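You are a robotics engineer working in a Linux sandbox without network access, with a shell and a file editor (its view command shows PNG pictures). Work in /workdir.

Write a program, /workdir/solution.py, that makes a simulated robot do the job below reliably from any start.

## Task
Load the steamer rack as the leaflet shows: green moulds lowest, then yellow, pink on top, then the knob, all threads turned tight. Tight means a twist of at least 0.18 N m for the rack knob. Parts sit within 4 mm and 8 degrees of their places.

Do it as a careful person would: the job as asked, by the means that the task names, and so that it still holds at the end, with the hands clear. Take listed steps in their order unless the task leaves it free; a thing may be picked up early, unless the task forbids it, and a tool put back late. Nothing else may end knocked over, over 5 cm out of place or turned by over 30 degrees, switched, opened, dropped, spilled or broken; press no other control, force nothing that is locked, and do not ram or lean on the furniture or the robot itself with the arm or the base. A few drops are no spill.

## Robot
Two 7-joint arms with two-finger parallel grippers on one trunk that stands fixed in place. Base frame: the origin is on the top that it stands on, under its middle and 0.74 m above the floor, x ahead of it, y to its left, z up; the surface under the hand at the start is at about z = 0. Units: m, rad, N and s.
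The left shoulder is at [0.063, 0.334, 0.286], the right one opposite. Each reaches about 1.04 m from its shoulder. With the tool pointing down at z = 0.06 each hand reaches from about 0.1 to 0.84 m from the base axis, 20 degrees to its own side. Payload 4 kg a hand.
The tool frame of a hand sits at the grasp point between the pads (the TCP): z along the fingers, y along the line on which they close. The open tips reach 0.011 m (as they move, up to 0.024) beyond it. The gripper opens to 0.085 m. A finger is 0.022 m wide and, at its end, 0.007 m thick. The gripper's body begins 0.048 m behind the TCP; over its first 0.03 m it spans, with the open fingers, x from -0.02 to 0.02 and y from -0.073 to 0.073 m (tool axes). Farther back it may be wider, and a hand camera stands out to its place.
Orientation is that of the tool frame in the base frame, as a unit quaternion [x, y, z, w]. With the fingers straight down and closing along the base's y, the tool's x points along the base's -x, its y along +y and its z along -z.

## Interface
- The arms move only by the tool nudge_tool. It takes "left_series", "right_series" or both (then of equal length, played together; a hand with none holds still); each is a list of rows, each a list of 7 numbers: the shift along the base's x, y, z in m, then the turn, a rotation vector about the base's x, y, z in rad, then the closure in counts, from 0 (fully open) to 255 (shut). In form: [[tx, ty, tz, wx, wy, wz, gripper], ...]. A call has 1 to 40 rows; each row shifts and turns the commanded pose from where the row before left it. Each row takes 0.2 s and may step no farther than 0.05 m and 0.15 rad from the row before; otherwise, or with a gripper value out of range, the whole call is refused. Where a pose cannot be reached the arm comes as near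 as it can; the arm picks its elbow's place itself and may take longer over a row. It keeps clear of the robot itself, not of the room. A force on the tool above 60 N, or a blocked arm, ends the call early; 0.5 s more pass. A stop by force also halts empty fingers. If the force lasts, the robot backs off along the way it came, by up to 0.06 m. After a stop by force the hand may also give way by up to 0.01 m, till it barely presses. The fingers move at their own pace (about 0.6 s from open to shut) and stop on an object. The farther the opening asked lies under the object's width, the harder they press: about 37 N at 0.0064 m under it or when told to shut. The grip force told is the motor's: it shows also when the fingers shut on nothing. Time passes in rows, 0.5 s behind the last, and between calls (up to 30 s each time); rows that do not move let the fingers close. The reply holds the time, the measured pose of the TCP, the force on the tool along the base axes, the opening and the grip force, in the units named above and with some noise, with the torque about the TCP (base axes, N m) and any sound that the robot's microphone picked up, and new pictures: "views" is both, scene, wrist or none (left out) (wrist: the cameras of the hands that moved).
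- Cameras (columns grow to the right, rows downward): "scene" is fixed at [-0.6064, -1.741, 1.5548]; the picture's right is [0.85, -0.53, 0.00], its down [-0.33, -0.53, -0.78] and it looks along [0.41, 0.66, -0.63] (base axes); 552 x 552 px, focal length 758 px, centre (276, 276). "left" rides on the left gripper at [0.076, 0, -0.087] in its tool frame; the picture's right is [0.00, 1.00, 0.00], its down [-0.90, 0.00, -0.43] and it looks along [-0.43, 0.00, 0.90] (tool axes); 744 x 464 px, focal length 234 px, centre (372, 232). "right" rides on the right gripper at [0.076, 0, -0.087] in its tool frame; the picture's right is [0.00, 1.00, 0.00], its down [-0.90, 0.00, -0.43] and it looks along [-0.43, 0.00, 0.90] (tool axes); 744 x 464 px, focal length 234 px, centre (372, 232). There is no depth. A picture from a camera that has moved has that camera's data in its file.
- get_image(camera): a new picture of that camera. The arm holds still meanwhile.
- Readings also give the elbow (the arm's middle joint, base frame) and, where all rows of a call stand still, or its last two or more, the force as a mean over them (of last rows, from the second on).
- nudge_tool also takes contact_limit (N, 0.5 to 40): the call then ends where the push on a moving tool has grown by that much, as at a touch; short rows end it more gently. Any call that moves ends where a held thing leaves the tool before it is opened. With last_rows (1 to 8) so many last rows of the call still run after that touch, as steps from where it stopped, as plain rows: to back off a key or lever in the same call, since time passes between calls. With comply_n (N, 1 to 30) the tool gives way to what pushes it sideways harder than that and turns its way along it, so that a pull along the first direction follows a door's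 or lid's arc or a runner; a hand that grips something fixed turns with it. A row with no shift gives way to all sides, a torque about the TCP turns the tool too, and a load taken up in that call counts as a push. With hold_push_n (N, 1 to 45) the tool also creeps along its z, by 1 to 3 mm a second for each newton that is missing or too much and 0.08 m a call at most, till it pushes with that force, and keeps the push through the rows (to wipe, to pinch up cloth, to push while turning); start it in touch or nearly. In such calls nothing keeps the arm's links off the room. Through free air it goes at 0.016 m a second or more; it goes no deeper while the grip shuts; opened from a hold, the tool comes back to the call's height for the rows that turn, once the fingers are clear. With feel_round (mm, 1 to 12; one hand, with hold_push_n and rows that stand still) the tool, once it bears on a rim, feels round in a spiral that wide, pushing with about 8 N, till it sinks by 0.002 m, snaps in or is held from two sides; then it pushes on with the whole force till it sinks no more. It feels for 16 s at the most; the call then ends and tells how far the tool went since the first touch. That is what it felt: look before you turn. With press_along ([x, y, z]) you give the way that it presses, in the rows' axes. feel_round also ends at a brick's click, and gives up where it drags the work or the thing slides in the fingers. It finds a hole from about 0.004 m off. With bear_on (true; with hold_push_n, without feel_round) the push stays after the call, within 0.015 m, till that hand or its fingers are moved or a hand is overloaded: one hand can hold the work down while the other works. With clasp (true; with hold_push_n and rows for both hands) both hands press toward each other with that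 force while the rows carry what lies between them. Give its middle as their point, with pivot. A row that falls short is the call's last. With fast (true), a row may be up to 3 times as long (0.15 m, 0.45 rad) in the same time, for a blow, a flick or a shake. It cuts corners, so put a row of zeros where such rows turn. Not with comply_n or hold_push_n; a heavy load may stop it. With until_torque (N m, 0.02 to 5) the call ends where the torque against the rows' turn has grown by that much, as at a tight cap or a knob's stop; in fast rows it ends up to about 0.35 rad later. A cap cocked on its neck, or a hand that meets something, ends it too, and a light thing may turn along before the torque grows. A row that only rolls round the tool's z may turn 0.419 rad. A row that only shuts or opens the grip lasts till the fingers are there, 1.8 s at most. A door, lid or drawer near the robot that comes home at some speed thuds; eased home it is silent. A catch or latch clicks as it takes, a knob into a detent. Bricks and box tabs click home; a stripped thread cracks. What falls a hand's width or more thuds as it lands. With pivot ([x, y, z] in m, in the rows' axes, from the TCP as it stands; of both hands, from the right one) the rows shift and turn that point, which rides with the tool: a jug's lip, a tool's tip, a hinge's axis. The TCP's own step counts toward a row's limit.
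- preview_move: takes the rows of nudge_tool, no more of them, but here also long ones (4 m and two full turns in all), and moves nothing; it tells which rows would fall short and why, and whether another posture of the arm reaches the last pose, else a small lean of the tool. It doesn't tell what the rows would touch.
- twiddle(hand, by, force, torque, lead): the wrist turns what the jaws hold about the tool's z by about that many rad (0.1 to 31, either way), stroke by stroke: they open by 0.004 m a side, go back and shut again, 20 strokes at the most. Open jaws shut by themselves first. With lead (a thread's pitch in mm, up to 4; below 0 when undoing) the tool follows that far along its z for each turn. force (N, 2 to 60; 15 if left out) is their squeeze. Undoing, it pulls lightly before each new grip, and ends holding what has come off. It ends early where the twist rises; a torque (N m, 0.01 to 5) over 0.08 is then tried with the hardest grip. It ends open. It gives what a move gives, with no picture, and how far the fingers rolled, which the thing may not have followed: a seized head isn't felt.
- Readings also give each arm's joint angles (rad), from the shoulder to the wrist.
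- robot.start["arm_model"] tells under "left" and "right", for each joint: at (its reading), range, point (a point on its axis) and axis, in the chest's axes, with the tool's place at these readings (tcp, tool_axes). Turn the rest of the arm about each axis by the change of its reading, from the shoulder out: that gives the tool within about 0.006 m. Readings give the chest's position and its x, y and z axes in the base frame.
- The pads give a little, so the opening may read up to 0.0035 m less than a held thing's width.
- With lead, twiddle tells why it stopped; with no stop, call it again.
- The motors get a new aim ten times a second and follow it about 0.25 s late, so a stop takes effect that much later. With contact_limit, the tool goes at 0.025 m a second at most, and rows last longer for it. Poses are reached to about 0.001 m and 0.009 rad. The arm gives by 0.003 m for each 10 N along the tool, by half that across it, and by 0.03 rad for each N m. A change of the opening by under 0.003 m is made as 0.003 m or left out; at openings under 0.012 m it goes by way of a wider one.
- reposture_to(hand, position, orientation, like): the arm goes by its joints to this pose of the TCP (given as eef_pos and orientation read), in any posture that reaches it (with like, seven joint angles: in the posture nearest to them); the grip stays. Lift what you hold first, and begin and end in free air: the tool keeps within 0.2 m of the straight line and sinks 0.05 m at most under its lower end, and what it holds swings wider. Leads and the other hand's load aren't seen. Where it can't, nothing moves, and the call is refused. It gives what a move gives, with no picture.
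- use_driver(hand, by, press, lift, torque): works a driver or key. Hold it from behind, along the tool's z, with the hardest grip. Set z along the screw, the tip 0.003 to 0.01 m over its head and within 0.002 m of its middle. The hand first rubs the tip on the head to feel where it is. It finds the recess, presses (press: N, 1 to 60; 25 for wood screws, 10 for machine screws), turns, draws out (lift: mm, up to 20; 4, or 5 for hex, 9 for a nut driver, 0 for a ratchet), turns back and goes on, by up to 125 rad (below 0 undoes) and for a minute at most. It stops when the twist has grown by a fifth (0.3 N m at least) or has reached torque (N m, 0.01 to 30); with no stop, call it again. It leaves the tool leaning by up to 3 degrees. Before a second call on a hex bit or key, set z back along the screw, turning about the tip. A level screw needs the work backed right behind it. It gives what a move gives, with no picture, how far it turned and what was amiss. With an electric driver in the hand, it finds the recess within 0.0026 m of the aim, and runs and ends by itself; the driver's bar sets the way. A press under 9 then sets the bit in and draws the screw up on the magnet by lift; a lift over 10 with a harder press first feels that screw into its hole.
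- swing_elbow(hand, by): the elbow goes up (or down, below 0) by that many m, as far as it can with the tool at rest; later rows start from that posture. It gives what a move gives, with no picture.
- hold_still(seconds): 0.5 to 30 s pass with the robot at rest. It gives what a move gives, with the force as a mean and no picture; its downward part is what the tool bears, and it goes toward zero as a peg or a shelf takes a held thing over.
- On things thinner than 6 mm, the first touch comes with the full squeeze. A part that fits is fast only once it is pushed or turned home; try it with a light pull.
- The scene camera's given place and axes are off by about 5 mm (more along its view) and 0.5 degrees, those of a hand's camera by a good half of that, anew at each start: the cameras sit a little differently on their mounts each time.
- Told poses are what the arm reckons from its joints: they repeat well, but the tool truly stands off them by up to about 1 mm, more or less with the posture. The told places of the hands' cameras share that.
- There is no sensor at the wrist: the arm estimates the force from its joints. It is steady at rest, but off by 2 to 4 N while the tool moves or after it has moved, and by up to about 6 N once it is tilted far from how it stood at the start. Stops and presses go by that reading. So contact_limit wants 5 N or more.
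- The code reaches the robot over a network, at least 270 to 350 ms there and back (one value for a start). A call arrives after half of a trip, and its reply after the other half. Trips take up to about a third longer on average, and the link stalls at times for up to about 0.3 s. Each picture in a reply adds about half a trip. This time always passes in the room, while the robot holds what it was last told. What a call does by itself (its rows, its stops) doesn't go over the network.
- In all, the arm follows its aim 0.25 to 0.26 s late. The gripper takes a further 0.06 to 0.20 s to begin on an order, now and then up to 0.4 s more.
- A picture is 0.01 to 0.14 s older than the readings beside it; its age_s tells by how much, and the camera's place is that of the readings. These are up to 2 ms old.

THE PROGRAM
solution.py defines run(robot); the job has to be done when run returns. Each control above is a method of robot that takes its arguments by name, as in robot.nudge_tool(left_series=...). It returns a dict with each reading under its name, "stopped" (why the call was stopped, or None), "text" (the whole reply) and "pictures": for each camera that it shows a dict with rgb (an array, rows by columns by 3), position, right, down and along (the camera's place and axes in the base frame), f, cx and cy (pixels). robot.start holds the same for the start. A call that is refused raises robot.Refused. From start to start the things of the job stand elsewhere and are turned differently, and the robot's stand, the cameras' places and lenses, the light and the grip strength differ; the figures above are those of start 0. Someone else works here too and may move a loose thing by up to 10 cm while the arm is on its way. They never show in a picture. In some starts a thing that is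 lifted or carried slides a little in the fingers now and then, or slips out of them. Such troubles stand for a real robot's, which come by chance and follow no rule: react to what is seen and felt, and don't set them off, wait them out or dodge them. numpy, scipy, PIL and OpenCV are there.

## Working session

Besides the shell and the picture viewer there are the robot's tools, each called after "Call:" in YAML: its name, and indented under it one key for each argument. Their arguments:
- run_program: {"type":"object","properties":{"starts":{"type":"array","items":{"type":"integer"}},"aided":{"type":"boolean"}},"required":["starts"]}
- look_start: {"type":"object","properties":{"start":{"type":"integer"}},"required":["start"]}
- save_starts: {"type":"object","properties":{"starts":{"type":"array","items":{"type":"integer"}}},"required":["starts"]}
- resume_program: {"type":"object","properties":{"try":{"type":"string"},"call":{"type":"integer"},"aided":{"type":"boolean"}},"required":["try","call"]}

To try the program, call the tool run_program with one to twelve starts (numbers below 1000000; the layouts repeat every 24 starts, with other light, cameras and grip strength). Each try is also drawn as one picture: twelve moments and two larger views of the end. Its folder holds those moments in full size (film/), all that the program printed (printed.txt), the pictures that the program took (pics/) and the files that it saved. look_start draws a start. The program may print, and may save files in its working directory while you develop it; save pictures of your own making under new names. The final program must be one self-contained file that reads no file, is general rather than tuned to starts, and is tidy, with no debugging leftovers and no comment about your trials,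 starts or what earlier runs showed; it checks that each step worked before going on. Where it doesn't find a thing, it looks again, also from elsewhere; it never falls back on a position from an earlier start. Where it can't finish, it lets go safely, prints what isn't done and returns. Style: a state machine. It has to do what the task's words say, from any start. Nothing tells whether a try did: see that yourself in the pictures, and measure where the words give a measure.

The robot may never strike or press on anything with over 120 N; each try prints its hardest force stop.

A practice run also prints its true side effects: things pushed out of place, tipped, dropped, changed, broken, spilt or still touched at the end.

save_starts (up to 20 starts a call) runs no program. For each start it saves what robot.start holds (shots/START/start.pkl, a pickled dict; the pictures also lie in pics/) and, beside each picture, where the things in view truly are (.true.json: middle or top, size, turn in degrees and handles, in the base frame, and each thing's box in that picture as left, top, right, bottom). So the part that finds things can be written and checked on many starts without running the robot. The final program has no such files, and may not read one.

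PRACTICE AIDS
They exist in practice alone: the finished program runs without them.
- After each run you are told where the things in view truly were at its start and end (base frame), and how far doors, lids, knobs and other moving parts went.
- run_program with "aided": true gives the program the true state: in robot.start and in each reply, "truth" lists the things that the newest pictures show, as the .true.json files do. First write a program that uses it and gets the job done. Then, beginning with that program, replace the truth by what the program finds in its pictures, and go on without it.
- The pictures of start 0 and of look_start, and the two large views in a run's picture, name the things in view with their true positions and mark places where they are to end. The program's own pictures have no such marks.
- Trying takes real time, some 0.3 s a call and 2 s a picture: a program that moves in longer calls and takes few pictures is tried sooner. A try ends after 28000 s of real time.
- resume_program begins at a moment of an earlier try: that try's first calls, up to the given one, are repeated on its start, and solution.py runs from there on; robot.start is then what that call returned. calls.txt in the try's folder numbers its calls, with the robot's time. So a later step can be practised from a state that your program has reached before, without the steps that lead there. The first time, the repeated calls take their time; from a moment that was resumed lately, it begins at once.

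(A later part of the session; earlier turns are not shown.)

Call:
run_program:
  starts: [30,54,78]
  aided: true

```text
start 30: the program ran to its end; ended at 1884 s after 592 calls; force stops 0; side effects: none; picture: runs/036_start30/film.png
truly, at the start (base frame, m): steamer rack foot middle [0.19, 0.004, 0.081], turned 113.0 degrees; steamer plate middle [0.208, 0.367, 0.014], turned -90.0 degrees; green cake mould middle [0.258, -0.24, 0.021], turned -90.0 degrees; green cake mould middle [0.181, -0.185, 0.021], turned 99.0 degrees; green cake mould middle [0.336, -0.318, 0.021], turned -90.0 degrees; rack spacer middle [0.37, 0.534, 0.013], turned 178.0 degrees; steamer plate middle [0.208, 0.203, 0.014], turned -90.0 degrees; yellow cake mould middle [-0.019, -0.25, 0.017], turned -4.0 degrees; yellow cake mould middle [0.258, -0.162, 0.021], turned -90.0 degrees; yellow cake mould middle [0.336, -0.24, 0.021], turned -90.0 degrees; rack spacer middle [0.353, 0.48, 0.013], turned -75.0 degrees; steamer plate middle [0.349, 0.285, 0.014], turned -90.0 degrees; pink cake mould middle [0.059, -0.204, 0.017], turned -2.0 degrees; pink cake mould middle [0.258, -0.318, 0.021], turned -90.0 degrees; pink cake mould middle [0.336, -0.162, 0.021], turned -90.0 degrees; rack knob middle [0.352, 0.138, 0.024], turned -125.0 degrees
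truly, at the end (base frame, m): steamer rack foot middle [0.19, 0.004, 0.081], turned 113.0 degrees; steamer plate middle [0.19, 0.003, 0.136], turned -167.0 degrees; green cake mould middle [0.145, 0.0, 0.036], turned 179.0 degrees; steamer plate middle [0.191, 0.004, 0.044], turned -25.0 degrees; yellow cake mould middle [0.145, 0.006, 0.082], turned -40.0 degrees; steamer plate middle [0.19, 0.004, 0.09], turned -153.0 degrees; pink cake mould middle [0.224, 0.035, 0.128], turned -48.0 degrees; pink cake mould middle [0.146, 0.016, 0.128], turned -43.0 degrees; pink cake mould middle [0.2, -0.042, 0.128], turned -78.0 degrees; rack knob middle [0.19, 0.004, 0.166], turned -75.0 degrees; red tea towel middle [0.247, -0.475, 0.018], its own corners [[0.303, -0.417, 0.001], [0.341, -0.461, 0.001], [0.15, -0.561, 0.001], [0.179, -0.359, 0.01]], 24% lying open; rack tray middle [0.278, 0.285, 0.007], turned -90.0 degrees; mould tray middle [0.258, -0.24, 0.007], turned -90.0 degrees
parking: the left arm finds no way to where it should stand
parking: the left arm finds no way to where it should stand
parking: the left arm finds no way to where it should stand
grasp: the green mould is not in the fingers
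carry: the green mould is not in the fingers
grasp: the green mould is not in the fingers
grasp: the green mould is not in the fingers
grasp: the green mould is not in the fingers
grasp: the yellow mould is not in the fingers
grasp: the yellow mould is not in the fingers
carry: the left arm has no room to go on
grasp: the pink mould is not in the fingers
approach: the knob is not where it was
approach: the knob is not where it was
approach: the knob is not where it was
approach: the knob is not where it was
approach: the knob is not where it was
The rack is loaded and its knob is tight.

start 54: the program ran to its end; ended at 1201 s after 460 calls; force stops 0; side effects: none; picture: runs/036_start54/film.png
truly, at the start (base frame, m): steamer rack foot middle [0.19, 0.004, 0.081], turned 113.0 degrees; steamer plate middle [0.208, 0.367, 0.014], turned -90.0 degrees; green cake mould middle [0.258, -0.24, 0.021], turned -90.0 degrees; green cake mould middle [0.181, -0.185, 0.021], turned 99.0 degrees; green cake mould middle [0.336, -0.318, 0.021], turned -90.0 degrees; rack spacer middle [0.37, 0.534, 0.013], turned 178.0 degrees; steamer plate middle [0.208, 0.203, 0.014], turned -90.0 degrees; yellow cake mould middle [-0.019, -0.25, 0.017], turned -4.0 degrees; yellow cake mould middle [0.258, -0.162, 0.021], turned -90.0 degrees; yellow cake mould middle [0.336, -0.24, 0.021], turned -90.0 degrees; rack spacer middle [0.353, 0.48, 0.013], turned -75.0 degrees; steamer plate middle [0.349, 0.285, 0.014], turned -90.0 degrees; pink cake mould middle [0.059, -0.204, 0.017], turned -2.0 degrees; pink cake mould middle [0.258, -0.318, 0.021], turned -90.0 degrees; pink cake mould middle [0.336, -0.162, 0.021], turned -90.0 degrees; rack knob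 middle [0.352, 0.138, 0.024], turned -125.0 degrees
truly, at the end (base frame, m): steamer rack foot middle [0.189, 0.006, 0.081], turned 108.0 degrees; steamer plate middle [0.189, 0.006, 0.136], turned 170.0 degrees; green cake mould middle [0.182, -0.039, 0.036], turned -64.0 degrees; steamer plate middle [0.189, 0.006, 0.044], turned -68.0 degrees; yellow cake mould middle [0.182, -0.038, 0.082], turned 65.0 degrees; yellow cake mould middle [0.155, 0.036, 0.082], turned -69.0 degrees; steamer plate middle [0.19, 0.007, 0.09], turned -70.0 degrees; pink cake mould middle [0.232, 0.022, 0.128], turned -36.0 degrees; pink cake mould middle [0.153, 0.036, 0.128], turned -67.0 degrees; pink cake mould middle [0.18, -0.039, 0.128], turned -98.0 degrees; rack knob middle [0.189, 0.006, 0.166], turned 178.0 degrees; red tea towel middle [0.247, -0.475, 0.018], its own corners [[0.303, -0.417, 0.001], [0.341, -0.461, 0.001], [0.15, -0.561, 0.001], [0.179, -0.359, 0.01]], 24% lying open; rack tray middle [0.278, 0.285, 0.007], turned -90.0 degrees; mould tray middle [0.258, -0.24, 0.007], turned -90.0 degrees
carry: the left hand did not arrive: stopped in row 3 (left hand): the held thing left the tool; the commanded pose is now the measured one
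The rack is loaded and its knob is tight.

start 78: the program ran to its end; ended at 1373 s after 534 calls; force stops 0; side effects: none; picture: runs/036_start78/film.png
truly, at the start (base frame, m): steamer rack foot middle [0.19, 0.004, 0.081], turned 113.0 degrees; steamer plate middle [0.208, 0.367, 0.014], turned -90.0 degrees; green cake mould middle [0.258, -0.24, 0.021], turned -90.0 degrees; green cake mould middle [0.336, -0.318, 0.021], turned -90.0 degrees; rack spacer middle [0.37, 0.534, 0.013], turned 178.0 degrees; steamer plate middle [0.208, 0.203, 0.014], turned -90.0 degrees; yellow cake mould middle [-0.019, -0.25, 0.017], turned -4.0 degrees; yellow cake mould middle [0.336, -0.24, 0.021], turned -90.0 degrees; rack spacer middle [0.353, 0.48, 0.013], turned -75.0 degrees; steamer plate middle [0.349, 0.285, 0.014], turned -90.0 degrees; pink cake mould middle [0.059, -0.204, 0.017], turned -2.0 degrees; pink cake mould middle [0.258, -0.318, 0.021], turned -90.0 degrees; pink cake mould middle [0.336, -0.162, 0.021], turned -90.0 degrees; rack knob middle [0.352, 0.138, 0.024], turned -124.0 degrees; steamer leaflet middle [0.513, -0.331, 0.133], turned -94.0 degrees; mould tray middle [0.258, -0.24, 0.007], turned -90.0 degrees
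truly, at the end (base frame, m): steamer rack foot middle [0.19, 0.004, 0.081], turned 113.0 degrees; steamer plate middle [0.19, 0.003, 0.136], turned -168.0 degrees; green cake mould middle [0.199, -0.04, 0.036], turned -89.0 degrees; green cake mould middle [0.145, 0.017, 0.036], turned -177.0 degrees; steamer plate middle [0.19, 0.004, 0.044], turned -168.0 degrees; yellow cake mould middle [0.2, -0.042, 0.082], turned 67.0 degrees; yellow cake mould middle [0.145, 0.018, 0.082], turned -58.0 degrees; steamer plate middle [0.19, 0.003, 0.09], turned -48.0 degrees; pink cake mould middle [0.223, 0.034, 0.128], turned -32.0 degrees; pink cake mould middle [0.146, 0.017, 0.128], turned -47.0 degrees; pink cake mould middle [0.199, -0.042, 0.128], turned -74.0 degrees; rack knob middle [0.19, 0.004, 0.166], turned 178.0 degrees; red tea towel middle [0.247, -0.475, 0.018], its own corners [[0.303, -0.417, 0.001], [0.341, -0.461, 0.001], [0.15, -0.561, 0.001], [0.18, -0.359, 0.01]], 24% lying open; rack tray middle [0.278, 0.285, 0.007], turned -90.0 degrees; mould tray middle [0.258, -0.24, 0.007], turned -90.0 degrees
grasp: the green mould is not in the fingers
carry: the left arm has no room to go on
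carry: the left arm has no room to go on
carry: the left arm has no room to go on
The rack is loaded and its knob is tight.
```

```bash
cd /workdir; grep -nE "^PRINT|^!!|FALLEN|LOOSE|  plan " runs/036_start30/log.txt | cut -c1-170; grep -n -B8 "not in the fingers')" runs/036_start30/log.txt | cut -c1-220 | head -60
```

```text
2:PRINT parking: the left arm finds no way to where it should stand
6:PRINT parking: the left arm finds no way to where it should stand
9:PRINT parking: the left arm finds no way to where it should stand
45:  plan right plate [0.2078 0.2026] -> [0.1896 0.0038] az -60->40 tilt 38 cost 1.11 legs 7 cpu 86.4
91:  plan right green mould [ 0.1807 -0.185 ] -> [ 0.2321 -0.0156] az 15->15 tilt 30 cost 0.44 legs 2 cpu 1.1
105:!!  grasp Trouble('the green mould is not in the fingers')
106:PRINT grasp: the green mould is not in the fingers
116:  plan right green mould [ 0.1811 -0.1863] -> [ 0.2321 -0.0156] az 15->15 tilt 30 cost 0.36 legs 2 cpu 1.2
126:  LOOSE green mould [ 0.1811 -0.1865] 0 0 -> (array([ 0.1813, -0.1865]), 0, 0)
135:!!  carry Trouble('the green mould is not in the fingers')
136:PRINT carry: the green mould is not in the fingers
148:  plan right green mould [ 0.2574 -0.2403] -> [0.2095 0.0451] az -30->30 tilt 30 cost 0.37 legs 2 cpu 0.8
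157:  LOOSE green mould [ 0.2574 -0.2404] 0 0 -> (array([ 0.2574, -0.2404]), 0, 0)
162:!!  grasp Trouble('the green mould is not in the fingers')
163:PRINT grasp: the green mould is not in the fingers
174:  plan right green mould [ 0.1868 -0.1869] -> [0.2095 0.0451] az 0->30 tilt 30 cost 0.38 legs 2 cpu 0.7
184:  LOOSE green mould [ 0.1868 -0.1867] 0 0 -> (array([ 0.1866, -0.1869]), 0, 0)
213:  plan right green mould [ 0.3355 -0.3183] -> [ 0.1445 -0.0011] az -60->-135 tilt 10 cost 0.79 legs 3 cpu 0.6
224:  LOOSE green mould [ 0.3355 -0.3184] 0 0 -> (array([ 0.3355, -0.3183]), 0, 0)
229:!!  grasp Trouble('the green mould is not in the fingers')
230:PRINT grasp: the green mould is not in the fingers
238:  FALLEN green mould (array([ 0.335 , -0.3194]), 0, 0)
240:  plan right green mould [ 0.335  -0.3194] -> [ 0.1445 -0.0011] az -60->-135 tilt 10 cost 0.70 legs 2 cpu 0.5
249:  LOOSE green mould [ 0.3355 -0.3187] 0 0 -> (array([ 0.3354, -0.3185]), 0, 0)
254:!!  grasp Trouble('the green mould is not in the fingers')
255:PRINT grasp: the green mould is not in the fingers
263:  FALLEN green mould (array([ 0.3344, -0.319 ]), 0, 0)
265:  plan right green mould [ 0.3344 -0.319 ] -> [ 0.1445 -0.0011] az -45->-135 tilt 10 cost 0.68 legs 2 cpu 0.5
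274:  LOOSE green mould [ 0.335 -0.319] 0 0 -> (array([ 0.335 , -0.3188]), 0, 0)
310:  plan left spacer [0.3525 0.4784] -> [0.1906 0.0038] az -30->-135 tilt 38 cost 1.15 legs 5 cpu 9.4
360:  plan left plate [0.3486 0.2846] -> [0.1895 0.0039] az -75->-129 tilt 38 cost 0.65 legs 3 cpu 0.4
407:  plan right yellow mould [ 0.2578 -0.1622] -> [0.2081 0.0445] az 15->45 tilt 10 cost 0.50 legs 8 cpu 4.0
447:  plan right yellow mould [ 0.3355 -0.2403] -> [ 0.1442 -0.0026] az -45->15 tilt 10 cost 0.29 legs 3 cpu 2.9
460:!!  grasp Trouble('the yellow mould is not in the fingers')
461:PRINT grasp: the yellow mould is not in the fingers
471:  plan right yellow mould [ 0.3353 -0.2392] -> [ 0.1442 -0.0026] az -45->15 tilt 10 cost 0.24 legs 2 cpu 3.2
480:  LOOSE yellow mould [ 0.3359 -0.2404] 0 0 -> (array([ 0.3356, -0.2404]), 0, 0)
511:  plan right yellow mould [-0.0154 -0.2493] -> [-0.0154 -0.1693] az 150->150 tilt 40 cost 3.19 legs 8 cpu 41.6
524:  LOOSE yellow mould [-0.0183 -0.2497] 0 0 -> (array([-0.0193, -0.2501]), 0, 0)
547:  plan left yellow mould [-0.0154 -0.1693] -> [ 0.2119 -0.0372] az 165->120 tilt 10 cost 1.32 legs 16 cpu 17.0
565:  LOOSE yellow mould [-0.0176 -0.1709] 0 0 -> (array([-0.0177, -0.1707]), 0, 0)
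570:!!  grasp Trouble('the yellow mould is not in the fingers')
571:PRINT grasp: the yellow mould is not in the fingers
584:  plan right yellow mould [-0.0141 -0.1723] -> [ 0.2119 -0.0372] az 150->300 tilt 20 cost 2.91 legs 5 cpu 3.3
595:  LOOSE yellow mould [-0.0166 -0.1714] 0 0 -> (array([-0.0171, -0.1709]), 0, 0)
635:  plan left spacer [0.3689 0.5318] -> [0.1894 0.003 ] az -60->-120 tilt 38 cost 3.69 legs 7 cpu 5.1
656:!!  carry Trouble('the left arm has no room to go on')
657:PRINT carry: the left arm has no room to go on
667:  plan left spacer [0.3691 0.533 ] -> [0.1894 0.003 ] az -60->-315 tilt 38 cost 3.03 legs 2 cpu 3.1
714:  plan left plate [0.2077 0.3666] -> [0.1895 0.0041] az -45->-106 tilt 38 cost 3.45 legs 7 cpu 4.2
767:  plan right pink mould [ 0.0618 -0.2032] -> [ 0.2115 -0.037 ] az 15->-30 tilt 50 cost 2.17 legs 16 cpu 14.3
792:!!  grasp Trouble('the pink mould is not in the fingers')
793:PRINT grasp: the pink mould is not in the fingers
803:  plan right pink mould [ 0.0592 -0.2037] -> [0.2134 0.0427] az 45->15 tilt 40 cost 0.60 legs 2 cpu 1.2
812:  LOOSE pink mould [ 0.0585 -0.2036] 0 0 -> (array([ 0.0593, -0.2036]), 0, 0)
841:  plan right pink mould [ 0.2574 -0.3182] -> [0.1437 0.0043] az -45->15 tilt 30 cost 0.42 legs 3 cpu 1.0
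850:  LOOSE pink mould [ 0.257  -0.3184] 0 0 -> (array([ 0.2572, -0.3185]), 0, 0)
880:  plan right pink mould [ 0.3356 -0.1623] -> [ 0.2027 -0.0418] az -45->-30 tilt 10 cost 0.29 legs 3 cpu 0.6
891:  LOOSE pink mould [ 0.3353 -0.1627] 0 0 -> (array([ 0.3355, -0.1629]), 0, 0)
922:  plan left knob [0.3516 0.1377] -> [0.1892 0.0031] az -45->-75 tilt 0 cost 1.88 legs 3 cpu 1.3
931:!!  approach Trouble('the knob is not where it was')
932:PRINT approach: the knob is not where it was
939:  FALLEN knob (array([0.3514, 0.1373]), 0, 0)
941:  plan left knob [0.3514 0.1373] -> [0.1892 0.0031] az -105->-135 tilt 0 cost 1.50 legs 2 cpu 0.7
949:  LOOSE knob [0.3513 0.1357] 0 0 -> None
950:!!  approach Trouble('the knob is not where it was')
951:PRINT approach: the knob is not where it was
959:  FALLEN knob (array([0.3514, 0.1367]), 0, 0)
961:  plan left knob [0.3514 0.1367] -> [0.1892 0.0031] az -150->-180 tilt 0 cost 1.38 legs 2 cpu 0.7
968:  LOOSE knob [0.3513 0.1364] 0 0 -> None
969:!!  approach Trouble('the knob is not where it was')
970:PRINT approach: the knob is not where it was
978:  FALLEN knob (array([0.3516, 0.1383]), 0, 0)
980:  plan left knob [0.3516 0.1383] -> [0.1892 0.0031] az -180->-210 tilt 0 cost 1.29 legs 2 cpu 0.5
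987:  LOOSE knob [0.3519 0.1366] 0 0 -> None
988:!!  approach Trouble('the knob is not where it was')
989:PRINT approach: the knob is not where it was
996:  FALLEN knob (array([0.3516, 0.138 ]), 0, 0)
998:  plan left knob [0.3516 0.138 ] -> [0.1892 0.0031] az 105->150 tilt 0 cost 1.30 legs 2 cpu 0.6
1006:  LOOSE knob [0.3524 0.1372] 0 0 -> None
1007:!!  approach Trouble('the knob is not where it was')
1008:PRINT approach: the knob is not where it was
1015:  FALLEN knob (array([0.3516, 0.1378]), 0, 0)
1017:  plan left knob [0.3516 0.1378] -> [0.1892 0.0031] az 75->150 tilt 0 cost 1.35 legs 2 cpu 0.5
1026:  LOOSE knob [0.3521 0.137 ] 0 0 -> (array([0.3514, 0.1378]), 0, 0)
1179:PRINT The rack is loaded and its knob is tight.
97-    truth near rack: [('stefo', [0.19, 0.004, 0.081], 113.0, 0), ('stepl', [0.19, 0.004, 0.044], 6.0, 0)]
98-  fit green mould n1 -> [ 0.1805 -0.1859] base 0.0020 yaw 0.0 d [ 0.   0.1 -2. ] match [0.7]
99-  fit green mould n4 -> [ 0.1808 -0.1853] base 0.0043 yaw 0.0 d [0.3 0.6 2.4] match [0.8]
100-  fit green mould n1 -> [ 0.1807 -0.1858] base 0.0040 yaw 0.0 d [-0.1 -0.5  0. ] match [0.8]
101-== grasp (rack 1)
102-  #56 t276.2 r 3 {} pos [ 0.1868 -0.184   0.0757] F [-2.2, -0.9, 0.0] M [0.0, -0.04, -0.01] open 0.0684 grip 0.0 q [-0.1   0.88 -1.03  2.2   0.51  0.96  2.1 ] stop None 
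103-  #57 t278.1 r 2 {'contact_limit': 8} pos [ 0.1866 -0.1844  0.0503] F [-2.6, 1.1, 0.0] M [-0.32, -0.26, 0.09] open 0.0684 grip 0.0 q [-0.06  0.93 -0.96  2.22  0.57  0.9   2.07] stop None 
104-  #58 t283.9 r 1 {} pos [ 0.1869 -0.1844  0.0507] F [-2.9, 1.4, -0.1] M [-0.47, -0.18, 0.17] open 0.0517 grip 5.1 q [-0.06  0.93 -0.96  2.22  0.58  0.9   2.07] stop None 
105:!!  grasp Trouble('the green mould is not in the fingers')
--
127-== grasp (rack 1)
128-  #66 t300.0 r 3 {} pos [ 0.1873 -0.1846  0.0728] F [-2.9, 0.4, 0.5] M [-0.17, -0.2, 0.13] open 0.068 grip 0.0 q [-0.16  1.02 -1.19  2.2   0.66  1.06  1.9 ] stop None 
129-  #67 t301.9 r 2 {'contact_limit': 8} pos [ 0.1869 -0.1856  0.048 ] F [-2.6, -0.3, 0.4] M [-0.16, -0.14, 0.04] open 0.068 grip 0.1 q [-0.13  1.06 -1.13  2.21  0.73  1.01  1.88] stop None 
130-  #68 t307.7 r 1 {} pos [ 0.1871 -0.1856  0.0482] F [-2.2, -0.5, 0.4] M [-0.14, -0.1, 0.01] open 0.0517 grip 6.1 q [-0.13  1.06 -1.13  2.21  0.73  1.01  1.88] stop None 
131-== carry (rack 1)
132-  #69 t309.2 r 3 {} pos [ 0.1879 -0.1847  0.0583] F [-3.1, -0.8, -3.9] M [-0.11, -0.03, 0.07] open 0.0517 grip 6.1 q [-0.15  1.04 -1.16  2.21  0.7   1.03  1.89] stop None 
133-  #70 t310.7 r 3 {} pos [ 0.1873 -0.185   0.1166] F [-2.4, 1.6, -2.6] M [-0.35, -0.02, 0.15] open 0.0517 grip 6.5 q [-0.22  0.94 -1.31  2.17  0.56  1.16  1.92] stop None 
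134-  #71 t313.4 r 9 {} pos [ 0.2382 -0.0141  0.1264] F [-1.6, -2.2, -1.1] M [0.06, 0.09, -0.09] open 0.0517 grip 6.0 q [ 0.2   1.06 -1.21  1.66  0.52  1.35  1.9 ] stop None 
135:!!  carry Trouble('the green mould is not in the fingers')
--
154-  fit green mould n1 -> [ 0.2573 -0.2406] base 0.0025 yaw 0.0 d [-0.1 -0.2 -1.5] match [0.72]
155-  fit green mould n4 -> [ 0.2574 -0.2404] base 0.0039 yaw 0.0 d [0.1 0.2 1.4] match [0.76]
156-  fit green mould n1 -> [ 0.2574 -0.2404] base 0.0039 yaw 0.0 d [-0.  -0.1  0. ] match [0.7]
157-  LOOSE green mould [ 0.2574 -0.2404] 0 0 -> (array([ 0.2574, -0.2404]), 0, 0)
158-== grasp (rack 2)
159-  #78 t327.6 r 3 {} pos [ 0.2621 -0.2431  0.0751] F [-2.0, -0.2, 0.6] M [-0.25, -0.19, 0.05] open 0.068 grip 0.1 q [-0.7   0.96 -1.13  2.19  0.56  0.92  1.81] stop None 
160-  #79 t329.5 r 2 {'contact_limit': 8} pos [ 0.2624 -0.2435  0.0499] F [-0.8, -0.1, 1.3] M [-0.17, 0.02, -0.08] open 0.068 grip 0.1 q [-0.67  1.   -1.06  2.2   0.62  0.87  1.79] stop None 
161-  #80 t331.0 r 1 {} pos [ 0.2625 -0.2435  0.0499] F [-0.6, -0.3, 1.5] M [-0.14, 0.05, -0.09] open 0.048 grip 0.1 q [-0.67  1.   -1.06  2.2   0.62  0.86  1.79] stop None 
162:!!  grasp Trouble('the green mould is not in the fingers')
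--
221-  fit green mould n1 -> [ 0.3355 -0.3183] base 0.0031 yaw 0.0 d [-0.   0.2 -0.9] match [0.78]
222-  fit green mould n4 -> [ 0.3355 -0.3184] base 0.0038 yaw 0.0 d [ 0.  -0.1  0.7] match [0.79]
223-  fit green mould n1 -> [ 0.3355 -0.3183] base 0.0038 yaw 0.0 d [-0.   0.1  0. ] match [0.83]
224-  LOOSE green mould [ 0.3355 -0.3184] 0 0 -> (array([ 0.3355, -0.3183]), 0, 0)
225-== grasp (rack 3)
226-  #105 t382.1 r 5 {} pos [ 0.3367 -0.3198  0.074 ] F [-0.1, 1.4, 1.5] M [-0.35, 0.16, 0.02] open 0.0684 grip 0.1 q [-0.97  1.21 -1.58  2.26  1.14  1.24  0.88] stop None 
227-  #106 t384.1 r 2 {'contact_limit': 8} pos [ 0.3366 -0.32    0.0488] F [-0.7, -0.2, 0.9] M [-0.07, 0.1, 0.04] open 0.0684 grip 0.1 q [-0.96  1.26 -1.52  2.28  1.22  1.22  0.85] stop None 
228-  #107 t389.9 r 1 {} pos [ 0.3367 -0.3201  0.049 ] F [-0.7, -0.1, 1.3] M [-0.09, 0.1, 0.03] open 0.0517 grip 5.7 q [-0.96  1.26 -1.52  2.28  1.22  1.22  0.85] stop None 
229:!!  grasp Trouble('the green mould is not in the fingers')
--
246-  fit green mould n1 -> [ 0.3355 -0.3185] base 0.0032 yaw 0.0 d [-0.   0.1  1.2] match [0.7]
247-  fit green mould n1 -> [ 0.3355 -0.3185] base 0.0034 yaw -0.0 d [0.  0.  0.2] match [0.65]
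248-  fit green mould n1 -> [ 0.3354 -0.3185] base 0.0034 yaw -0.0 d [-0.1  0.   0. ] match [0.7]
249-  LOOSE green mould [ 0.3355 -0.3187] 0 0 -> (array([ 0.3354, -0.3185]), 0, 0)
250-== grasp (rack 3)
251-  #114 t433.5 r 5 {} pos [ 0.3364 -0.3201  0.0732] F [-0.5, -0.7, 0.8] M [-0.08, 0.0, -0.01] open 0.068 grip 0.0 q [-0.97  1.23 -1.6   2.26  1.15  1.26  0.87] stop None 
252-  #115 t435.3 r 2 {'contact_limit': 8} pos [ 0.3363 -0.3198  0.0485] F [0.5, 0.0, 0.6] M [-0.16, 0.35, 0.06] open 0.068 grip 0.1 q [-0.96  1.27 -1.53  2.28  1.23  1.23  0.84] stop None 
253-  #116 t436.6 r 1 {} pos [ 0.3362 -0.3199  0.0485] F [0.3, 0.4, 0.9] M [-0.2, 0.31, 0.07] open 0.0517 grip 5.8 q [-0.96  1.27 -1.53  2.28  1.23  1.23  0.84] stop None 
254:!!  grasp Trouble('the green mould is not in the fingers')
--
452-    truth near rack: [('stepl', [0.19, 0.004, 0.044], -24.0, 0), ('yelmo', [0.208, 0.045, 0.08], -59.0, 3), ('racsp', [0.19, 0.005, 0.067], -179.0, 0), ('stepl', [0.19, 0.004, 0.091], -144.0, 3)]
453-  fit yellow mould n1 -> [ 0.3353 -0.2407] base 0.0015 yaw -0.0 d [-0.1  0.3 -2.5] match [0.88]
454-  fit yellow mould n4 -> [ 0.3355 -0.2404] base 0.0036 yaw -0.0 d [0.2 0.3 2.1] match [0.82]
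455-  fit yellow mould n1 -> [ 0.3355 -0.2407] base 0.0036 yaw -0.0 d [-0.  -0.3  0. ] match [0.82]
456-== grasp (rack 7)
457-  #206 t689.1 r 5 {} pos [ 0.3364 -0.2406  0.0733] F [-1.2, -0.8, 1.0] M [-0.01, -0.13, -0.12] open 0.0684 grip 0.1 q [-0.69  1.18 -1.53  2.22  1.12  1.2   0.92] stop None 
458-  #207 t691.0 r 2 {'contact_limit': 8} pos [ 0.3365 -0.2402  0.0483] F [-2.0, 0.4, 1.1] M [-0.18, -0.26, 0.02] open 0.0684 grip 0.0 q [-0.67  1.21 -1.47  2.24  1.2   1.16  0.9 ] stop None 
459-  #208 t696.9 r 1 {} pos [ 0.3374 -0.2409  0.0485] F [-2.5, 0.4, 1.0] M [-0.23, -0.26, -0.01] open 0.0519 grip 6.0 q [-0.67  1.21 -1.47  2.24  1.2   1.16  0.9 ] stop None 
460:!!  grasp Trouble('the yellow mould is not in the fingers')
--
```

```bash
cd /workdir; for d in runs/029* runs/036*; do echo -n "$d: "; grep -A4 "^== grasp" $d/log.txt | grep " 1 {} pos" | awk '{for(i=1;i<=NF;i++) if($i=="open") printf "%s/%s ", $(i+1), $(i+3)}'; echo; done; cat /tmp/all.txt | sort -n
```

```text
runs/029_start51: 0.0228/43.0 0.0517/20.4 0.0511/15.6 0.0517/20.8 0.0207/41.3 0.0239/42.7 0.0511/20.8 0.0521/16.5 0.0517/16.4 0.0207/42.8 0.0236/42.8 0.0511/16.6 0.0511/20.6 0.0521/21.6 0.0376/42.6 
runs/029_start53: 0.0237/43.6 0.0516/17.1 0.0516/17.0 0.052/16.3 0.022/43.4 0.0227/43.6 0.0516/16.5 0.0516/21.0 0.0516/16.8 0.0208/42.1 0.0227/43.8 0.0516/16.9 0.0516/16.5 0.0516/16.9 0.038/43.9 
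runs/029_start54: 0.0236/33.7 0.0517/18.4 0.0517/20.1 0.052/19.0 0.0216/34.3 0.0232/34.0 0.0517/18.6 0.0484/0.1 0.0517/18.1 0.0508/18.9 
runs/029_start56: 0.0237/27.7 0.0522/16.3 0.0514/18.0 0.0514/17.7 0.0211/27.5 0.0233/28.3 0.0511/18.8 0.0514/18.1 0.0514/18.9 0.0218/28.2 0.0237/26.9 0.0514/17.9 0.0522/18.3 0.0514/18.7 0.0381/27.8 
runs/029_start57: 0.024/38.5 0.0516/18.2 0.0516/18.2 0.052/18.2 0.0216/39.0 0.024/38.8 0.0512/18.4 0.0516/18.2 0.0516/16.9 0.0216/38.9 0.024/38.8 0.052/17.2 0.052/18.5 0.0516/18.4 0.0376/38.7 
runs/029_start58: 0.0237/31.6 0.0519/17.8 0.0517/17.7 0.0519/17.8 0.0216/31.6 0.0237/32.0 0.0519/17.3 0.0517/17.8 0.0517/18.8 0.022/31.9 0.0232/31.8 0.0517/17.7 0.0517/17.9 0.0517/17.8 
runs/029_start59: 0.024/32.0 0.0515/17.6 0.0515/17.3 0.0515/17.5 0.0215/31.4 0.0235/31.7 0.0512/17.6 0.052/18.1 0.0512/17.7 0.0515/17.3 0.0215/31.4 0.024/32.0 0.0515/17.5 0.0515/17.5 0.0515/17.6 0.0375/31.6 
runs/029_start61: 0.0235/44.1 0.0517/17.0 0.0483/0.0 0.0508/17.4 0.0517/17.0 0.0216/44.1 0.0231/43.3 0.0512/20.7 0.0521/16.8 0.0517/16.4 0.0221/43.8 0.0239/43.7 0.0517/16.9 0.0517/16.3 0.0517/17.2 0.0521/16.7 0.038/43.8 
runs/029_start63: 0.024/26.7 0.052/17.9 0.0515/16.3 0.052/16.2 0.0216/27.0 0.0237/26.6 0.0512/16.3 0.0515/17.8 0.0515/17.7 0.0211/27.1 0.024/26.9 0.0512/17.7 0.0515/17.8 0.052/17.4 0.0515/17.8 0.0376/26.5 
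runs/029_start64: 0.0231/41.7 0.0516/19.8 0.0516/20.0 0.0516/20.0 0.0219/41.7 0.0237/41.7 0.0507/20.1 0.0516/20.0 0.0516/19.6 0.0207/41.7 0.0237/41.7 0.0519/20.4 0.0519/20.1 0.0519/20.1 0.0381/42.6 
runs/029_start66: 0.0237/27.9 0.0513/18.1 0.0515/18.3 0.0515/18.2 0.0216/27.4 0.0239/28.0 0.0508/18.7 0.0515/18.0 0.0515/18.6 0.0221/27.6 0.0232/27.7 0.0513/17.6 0.0515/18.6 0.0515/18.0 0.0375/27.7 
runs/029_start67: 0.0233/30.0 0.0514/18.2 0.0514/17.5 0.0514/17.0 0.0218/29.8 0.0237/29.8 0.0522/17.3 0.0514/17.3 0.0514/17.7 0.0507/17.1 0.0218/29.6 0.0241/29.7 0.0514/17.3 0.0514/17.1 0.0522/17.7 0.0381/29.3 
runs/036_start30: 0.0231/20.7 0.0517/5.1 0.0517/6.1 0.048/0.1 0.0519/19.1 0.0517/5.7 0.0517/5.8 0.0519/19.8 0.0216/20.6 0.024/20.4 0.0517/20.3 0.0519/6.0 0.0519/19.9 0.0517/19.8 0.0508/4.6 0.0519/19.5 0.022/20.7 0.022/21.0 0.0235/21.0 0.0517/5.8 0.0519/19.8 0.0519/19.6 0.0519/19.9 0.0381/20.5 
runs/036_start54: 0.0229/34.1 0.0239/33.9 0.052/18.6 0.0511/20.0 0.0511/18.6 0.022/33.2 0.0239/33.7 0.0517/18.6 0.052/18.7 0.052/19.4 0.022/33.5 0.0232/33.8 0.0517/19.2 0.052/19.3 0.0511/19.4 0.0376/34.4 
runs/036_start78: 0.0232/42.7 0.0516/16.7 0.0476/0.1 0.052/16.1 0.0516/18.6 0.0216/42.8 0.024/43.2 0.0516/16.9 0.052/16.5 0.0516/16.9 0.0516/17.0 0.022/42.3 0.0208/42.6 0.0236/43.0 0.0236/42.9 0.0236/43.2 0.0516/17.6 0.052/16.2 0.0516/16.4 0.0376/42.8 
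0 cpu34 t472 sw33 42 10 5 7 13 10v30 survey86s pL1.4 mR0.5 mR0.6 mR0.6 sL3.3 pL2.6 mR0.9 mR0.3 mR0.6 sL2.1 pL2.7 mR0.5 mR0.4 mR0.3 kL2.2
1 cpu55 t543 sw44 38v30 4 5 7 13 9v30 survey76s pL1.0 mR2.2 mR2.1 mR2.7 sL0.8 pL0.9 mR1.8(12s) mR2.5 mR1.1 sL1.3 pL1.0 mR0.7 mR0.4 mR0.5 kL0.7
2 cpu37 t480 sw44 11 10 7 5 10 10 survey52s pL1.5 mR0.5 mR0.9 mR0.5 sL3.5 pL1.7 mR0.8 mR0.9 mR0.3 sL3.6 pL2.9 mR1.5 mR0.4 mR0.3 kL1.6
3 cpu24 t406 sw13 38 5 5 5 13 10v30 survey76s pL0.8 mR0.4 mR0.5 mR1.0 sL0.7 pL0.7 mR0.6 mR0.4 mR0.4 sL0.7 pL0.9 mR0.6 mR0.3 mR0.3 kL0.8
4 cpu39 t465 sw28 23v30 3 5 21 13 10v30 survey75s pL1.1 mR0.5 mR1.0 mR1.8 sL0.5 pL0.9 mR0.5 mR0.5 mR0.4 sL2.8 pL2.4 mR0.4 mR0.3 mR0.3 kL~2.3 kL1.7
5 cpu34 t421 sw15 12v30 14 5 8 5 5 survey48s pL0.7 mR0.4 mR0.3 mR0.4 sL1.1 pL0.9 mR2.7 mR1.4 mR1.7 sL1.2 pL0.9 mR0.8 mR0.3 mR0.3 kL0.5
6 cpu61 t504 sw27 9 10 5 5 13 5 survey46s pL2.4 mR0.5 mR0.8 mR0.8 sL2.6 pL2.5 mR0.5 mR0.3 mL~3.4(13s) mR0.3 sL2.6 pL3.0 mR0.7 mR0.4 mR0.3 kL1.9
7 cpu35 t439 sw22 11 7 5 8 5 5 survey39s pL0.7 mR0.4 mR0.3 mR0.4 sL1.2 pL0.8 mR0.6 mR0.3 mR0.3 sL1.3 pL2.9 mR0.4 mR0.3 mR0.4 kL0.4
8 cpu29 t428 sw23 16 7 5 11 5 5 survey48s pL0.6 mR0.4 mR0.3 mR0.4 sL0.9 pL0.9 mR1.5 mR0.3 mR0.2 sL1.2 pL1.2 mR0.3 mR0.3 mR0.3 kL0.5
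9 cpu25 t405 sw16 27 8 5 23 13 10 survey85s pL0.9 mR0.6 mR0.3 mR0.4 sL0.6 pL0.5 mR0.3 mR0.2 mR0.2 sL0.5 pL0.8 mR2.4 mR1.4 mR1.2 kL0.4
10 cpu26 t400 sw15 29 5 5 5 13 9 survey66s pL0.8 mR2.0 mR2.2 mR1.0 sL0.7 pL0.8 mR0.5 mR0.4 mR0.4 sL0.7 pL0.8 mR0.4 mR0.3 mR0.3 kL0.4
11 cpu27 t439 sw21 43v30 7 5 7 13 14 survey88s pL1.2 mR0.8 mR0.5 mR1.9 sL0.6 pL0.6 mR0.4 mR0.4 mR0.4 sL0.5 pL0.6 mR0.4 mR0.3 mR0.3 kL0.7
12 cpu23 t417 sw15 11 5 5 5 5 5 survey35s pL0.7 mR0.3 mR0.3 mR0.4 sL0.7 pL0.8 mR1.3 mR0.3 mR0.3 sL0.9 pL1.3 mR0.6 mR0.4 mR0.2 kL0.5
13 cpu26 t406 sw13 11 7 5 8 5 5 survey39s pL0.7 mR0.4 mR0.3 mR0.4 sL1.6 pL0.9 mR1.2 mR0.3 mR0.3 sL1.0 pL1.2 mR0.5 mR0.3 mR0.3 kL0.6
14 cpu26 t405 sw18 12 7 5 5 5 5 survey38s pL1.0 mR0.4 mR0.3 mR0.4 sL0.6 pL1.3 mR2.6 mR1.6 mR1.4 sL0.9 pL1.0 mR1.4 mR0.3 mR0.3 kL0.5
15 cpu40 t463 sw25 27 8 5 21 13 10v30 survey83s pL0.9 mR0.5 mR0.6 mR1.3 sL0.5 pL1.7 mR0.9 mR0.6 mR0.4 sL0.9 pL0.9 mR0.4 mR0.3 mR0.3 kL0.9
16 cpu28 t419 sw13 33v30 4 5 10 13 10v30 survey74s pL0.8 mR0.4 mR0.5 mR1.0 sL1.3 pL0.9 mR0.8 mR0.3 mR0.4 sL0.9 pL0.8 mR0.3 mR0.3 mR0.5 kL0.5
17 cpu50 t512 sw36 34v30 6 5 10 16 5 survey74s pL1.0 mR1.0 mR0.9 mR2.5 sL0.6 pL0.5 mR2.4 mR1.1 mR0.5 sL0.9 pL0.8 mR1.6 mR0.4 mR0.5 kL0.4
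18 cpu23 t361 sw6 9 7 5 5 5 5 survey35s pL0.9 mR0.3 mR0.3 mR0.4 sL0.7 pL0.7 mR1.9 mR0.3 mR0.2 sL0.5 pL0.6 mR0.3 mR0.3 mR0.3 kL0.3
19 cpu22 t405 sw16 9 7 5 5 5 5 survey35s pL1.6 mR0.4 mR0.3 mR0.4 sL0.8 pL0.8 mR0.6 mR0.3 mR0.3 sL0.9 pL1.1 mR0.5 mR0.3 mR0.3 kL0.5
20 cpu26 t455 sw27 34 10 5 7 13 5 survey74s pL0.8 mR0.5 mR0.4 mR0.5 sL0.8 pL0.6 mR1.3 mR0.6 mR0.3 sL0.7 pL0.5 mR0.5 mR0.3 mR0.3 kL0.4
21 cpu31 t462 sw31 38v30 6 8 19 13 9v30 survey92s pL0.8 mR0.5 mR0.3 mR0.8 sL0.7 pL0.7 mR0.6 mR0.7 mR0.4 sL3.2 pL2.5 mR0.4 mR0.3 mR0.3 kL1.8
22 cpu31 t430 sw25 8v30 3 5 8 5 5 survey33s pL1.2 mR0.4 mR0.3 mR0.4 sL1.6 pL0.9 mR0.4 mR0.2 mR0.2 sL1.2 pL1.4 mR1.1 mR0.3 mR0.2 kL0.4
23 cpu25 t422 sw20 8 5 5 5 5 5 survey32s pL0.8 mR1.0 mR0.6 mR0.4 sL1.4 pL0.8 mR0.6 mR0.3 mR0.2 sL3.5 pL2.3 mR0.9 mR0.3 mR0.3 kL1.9
```

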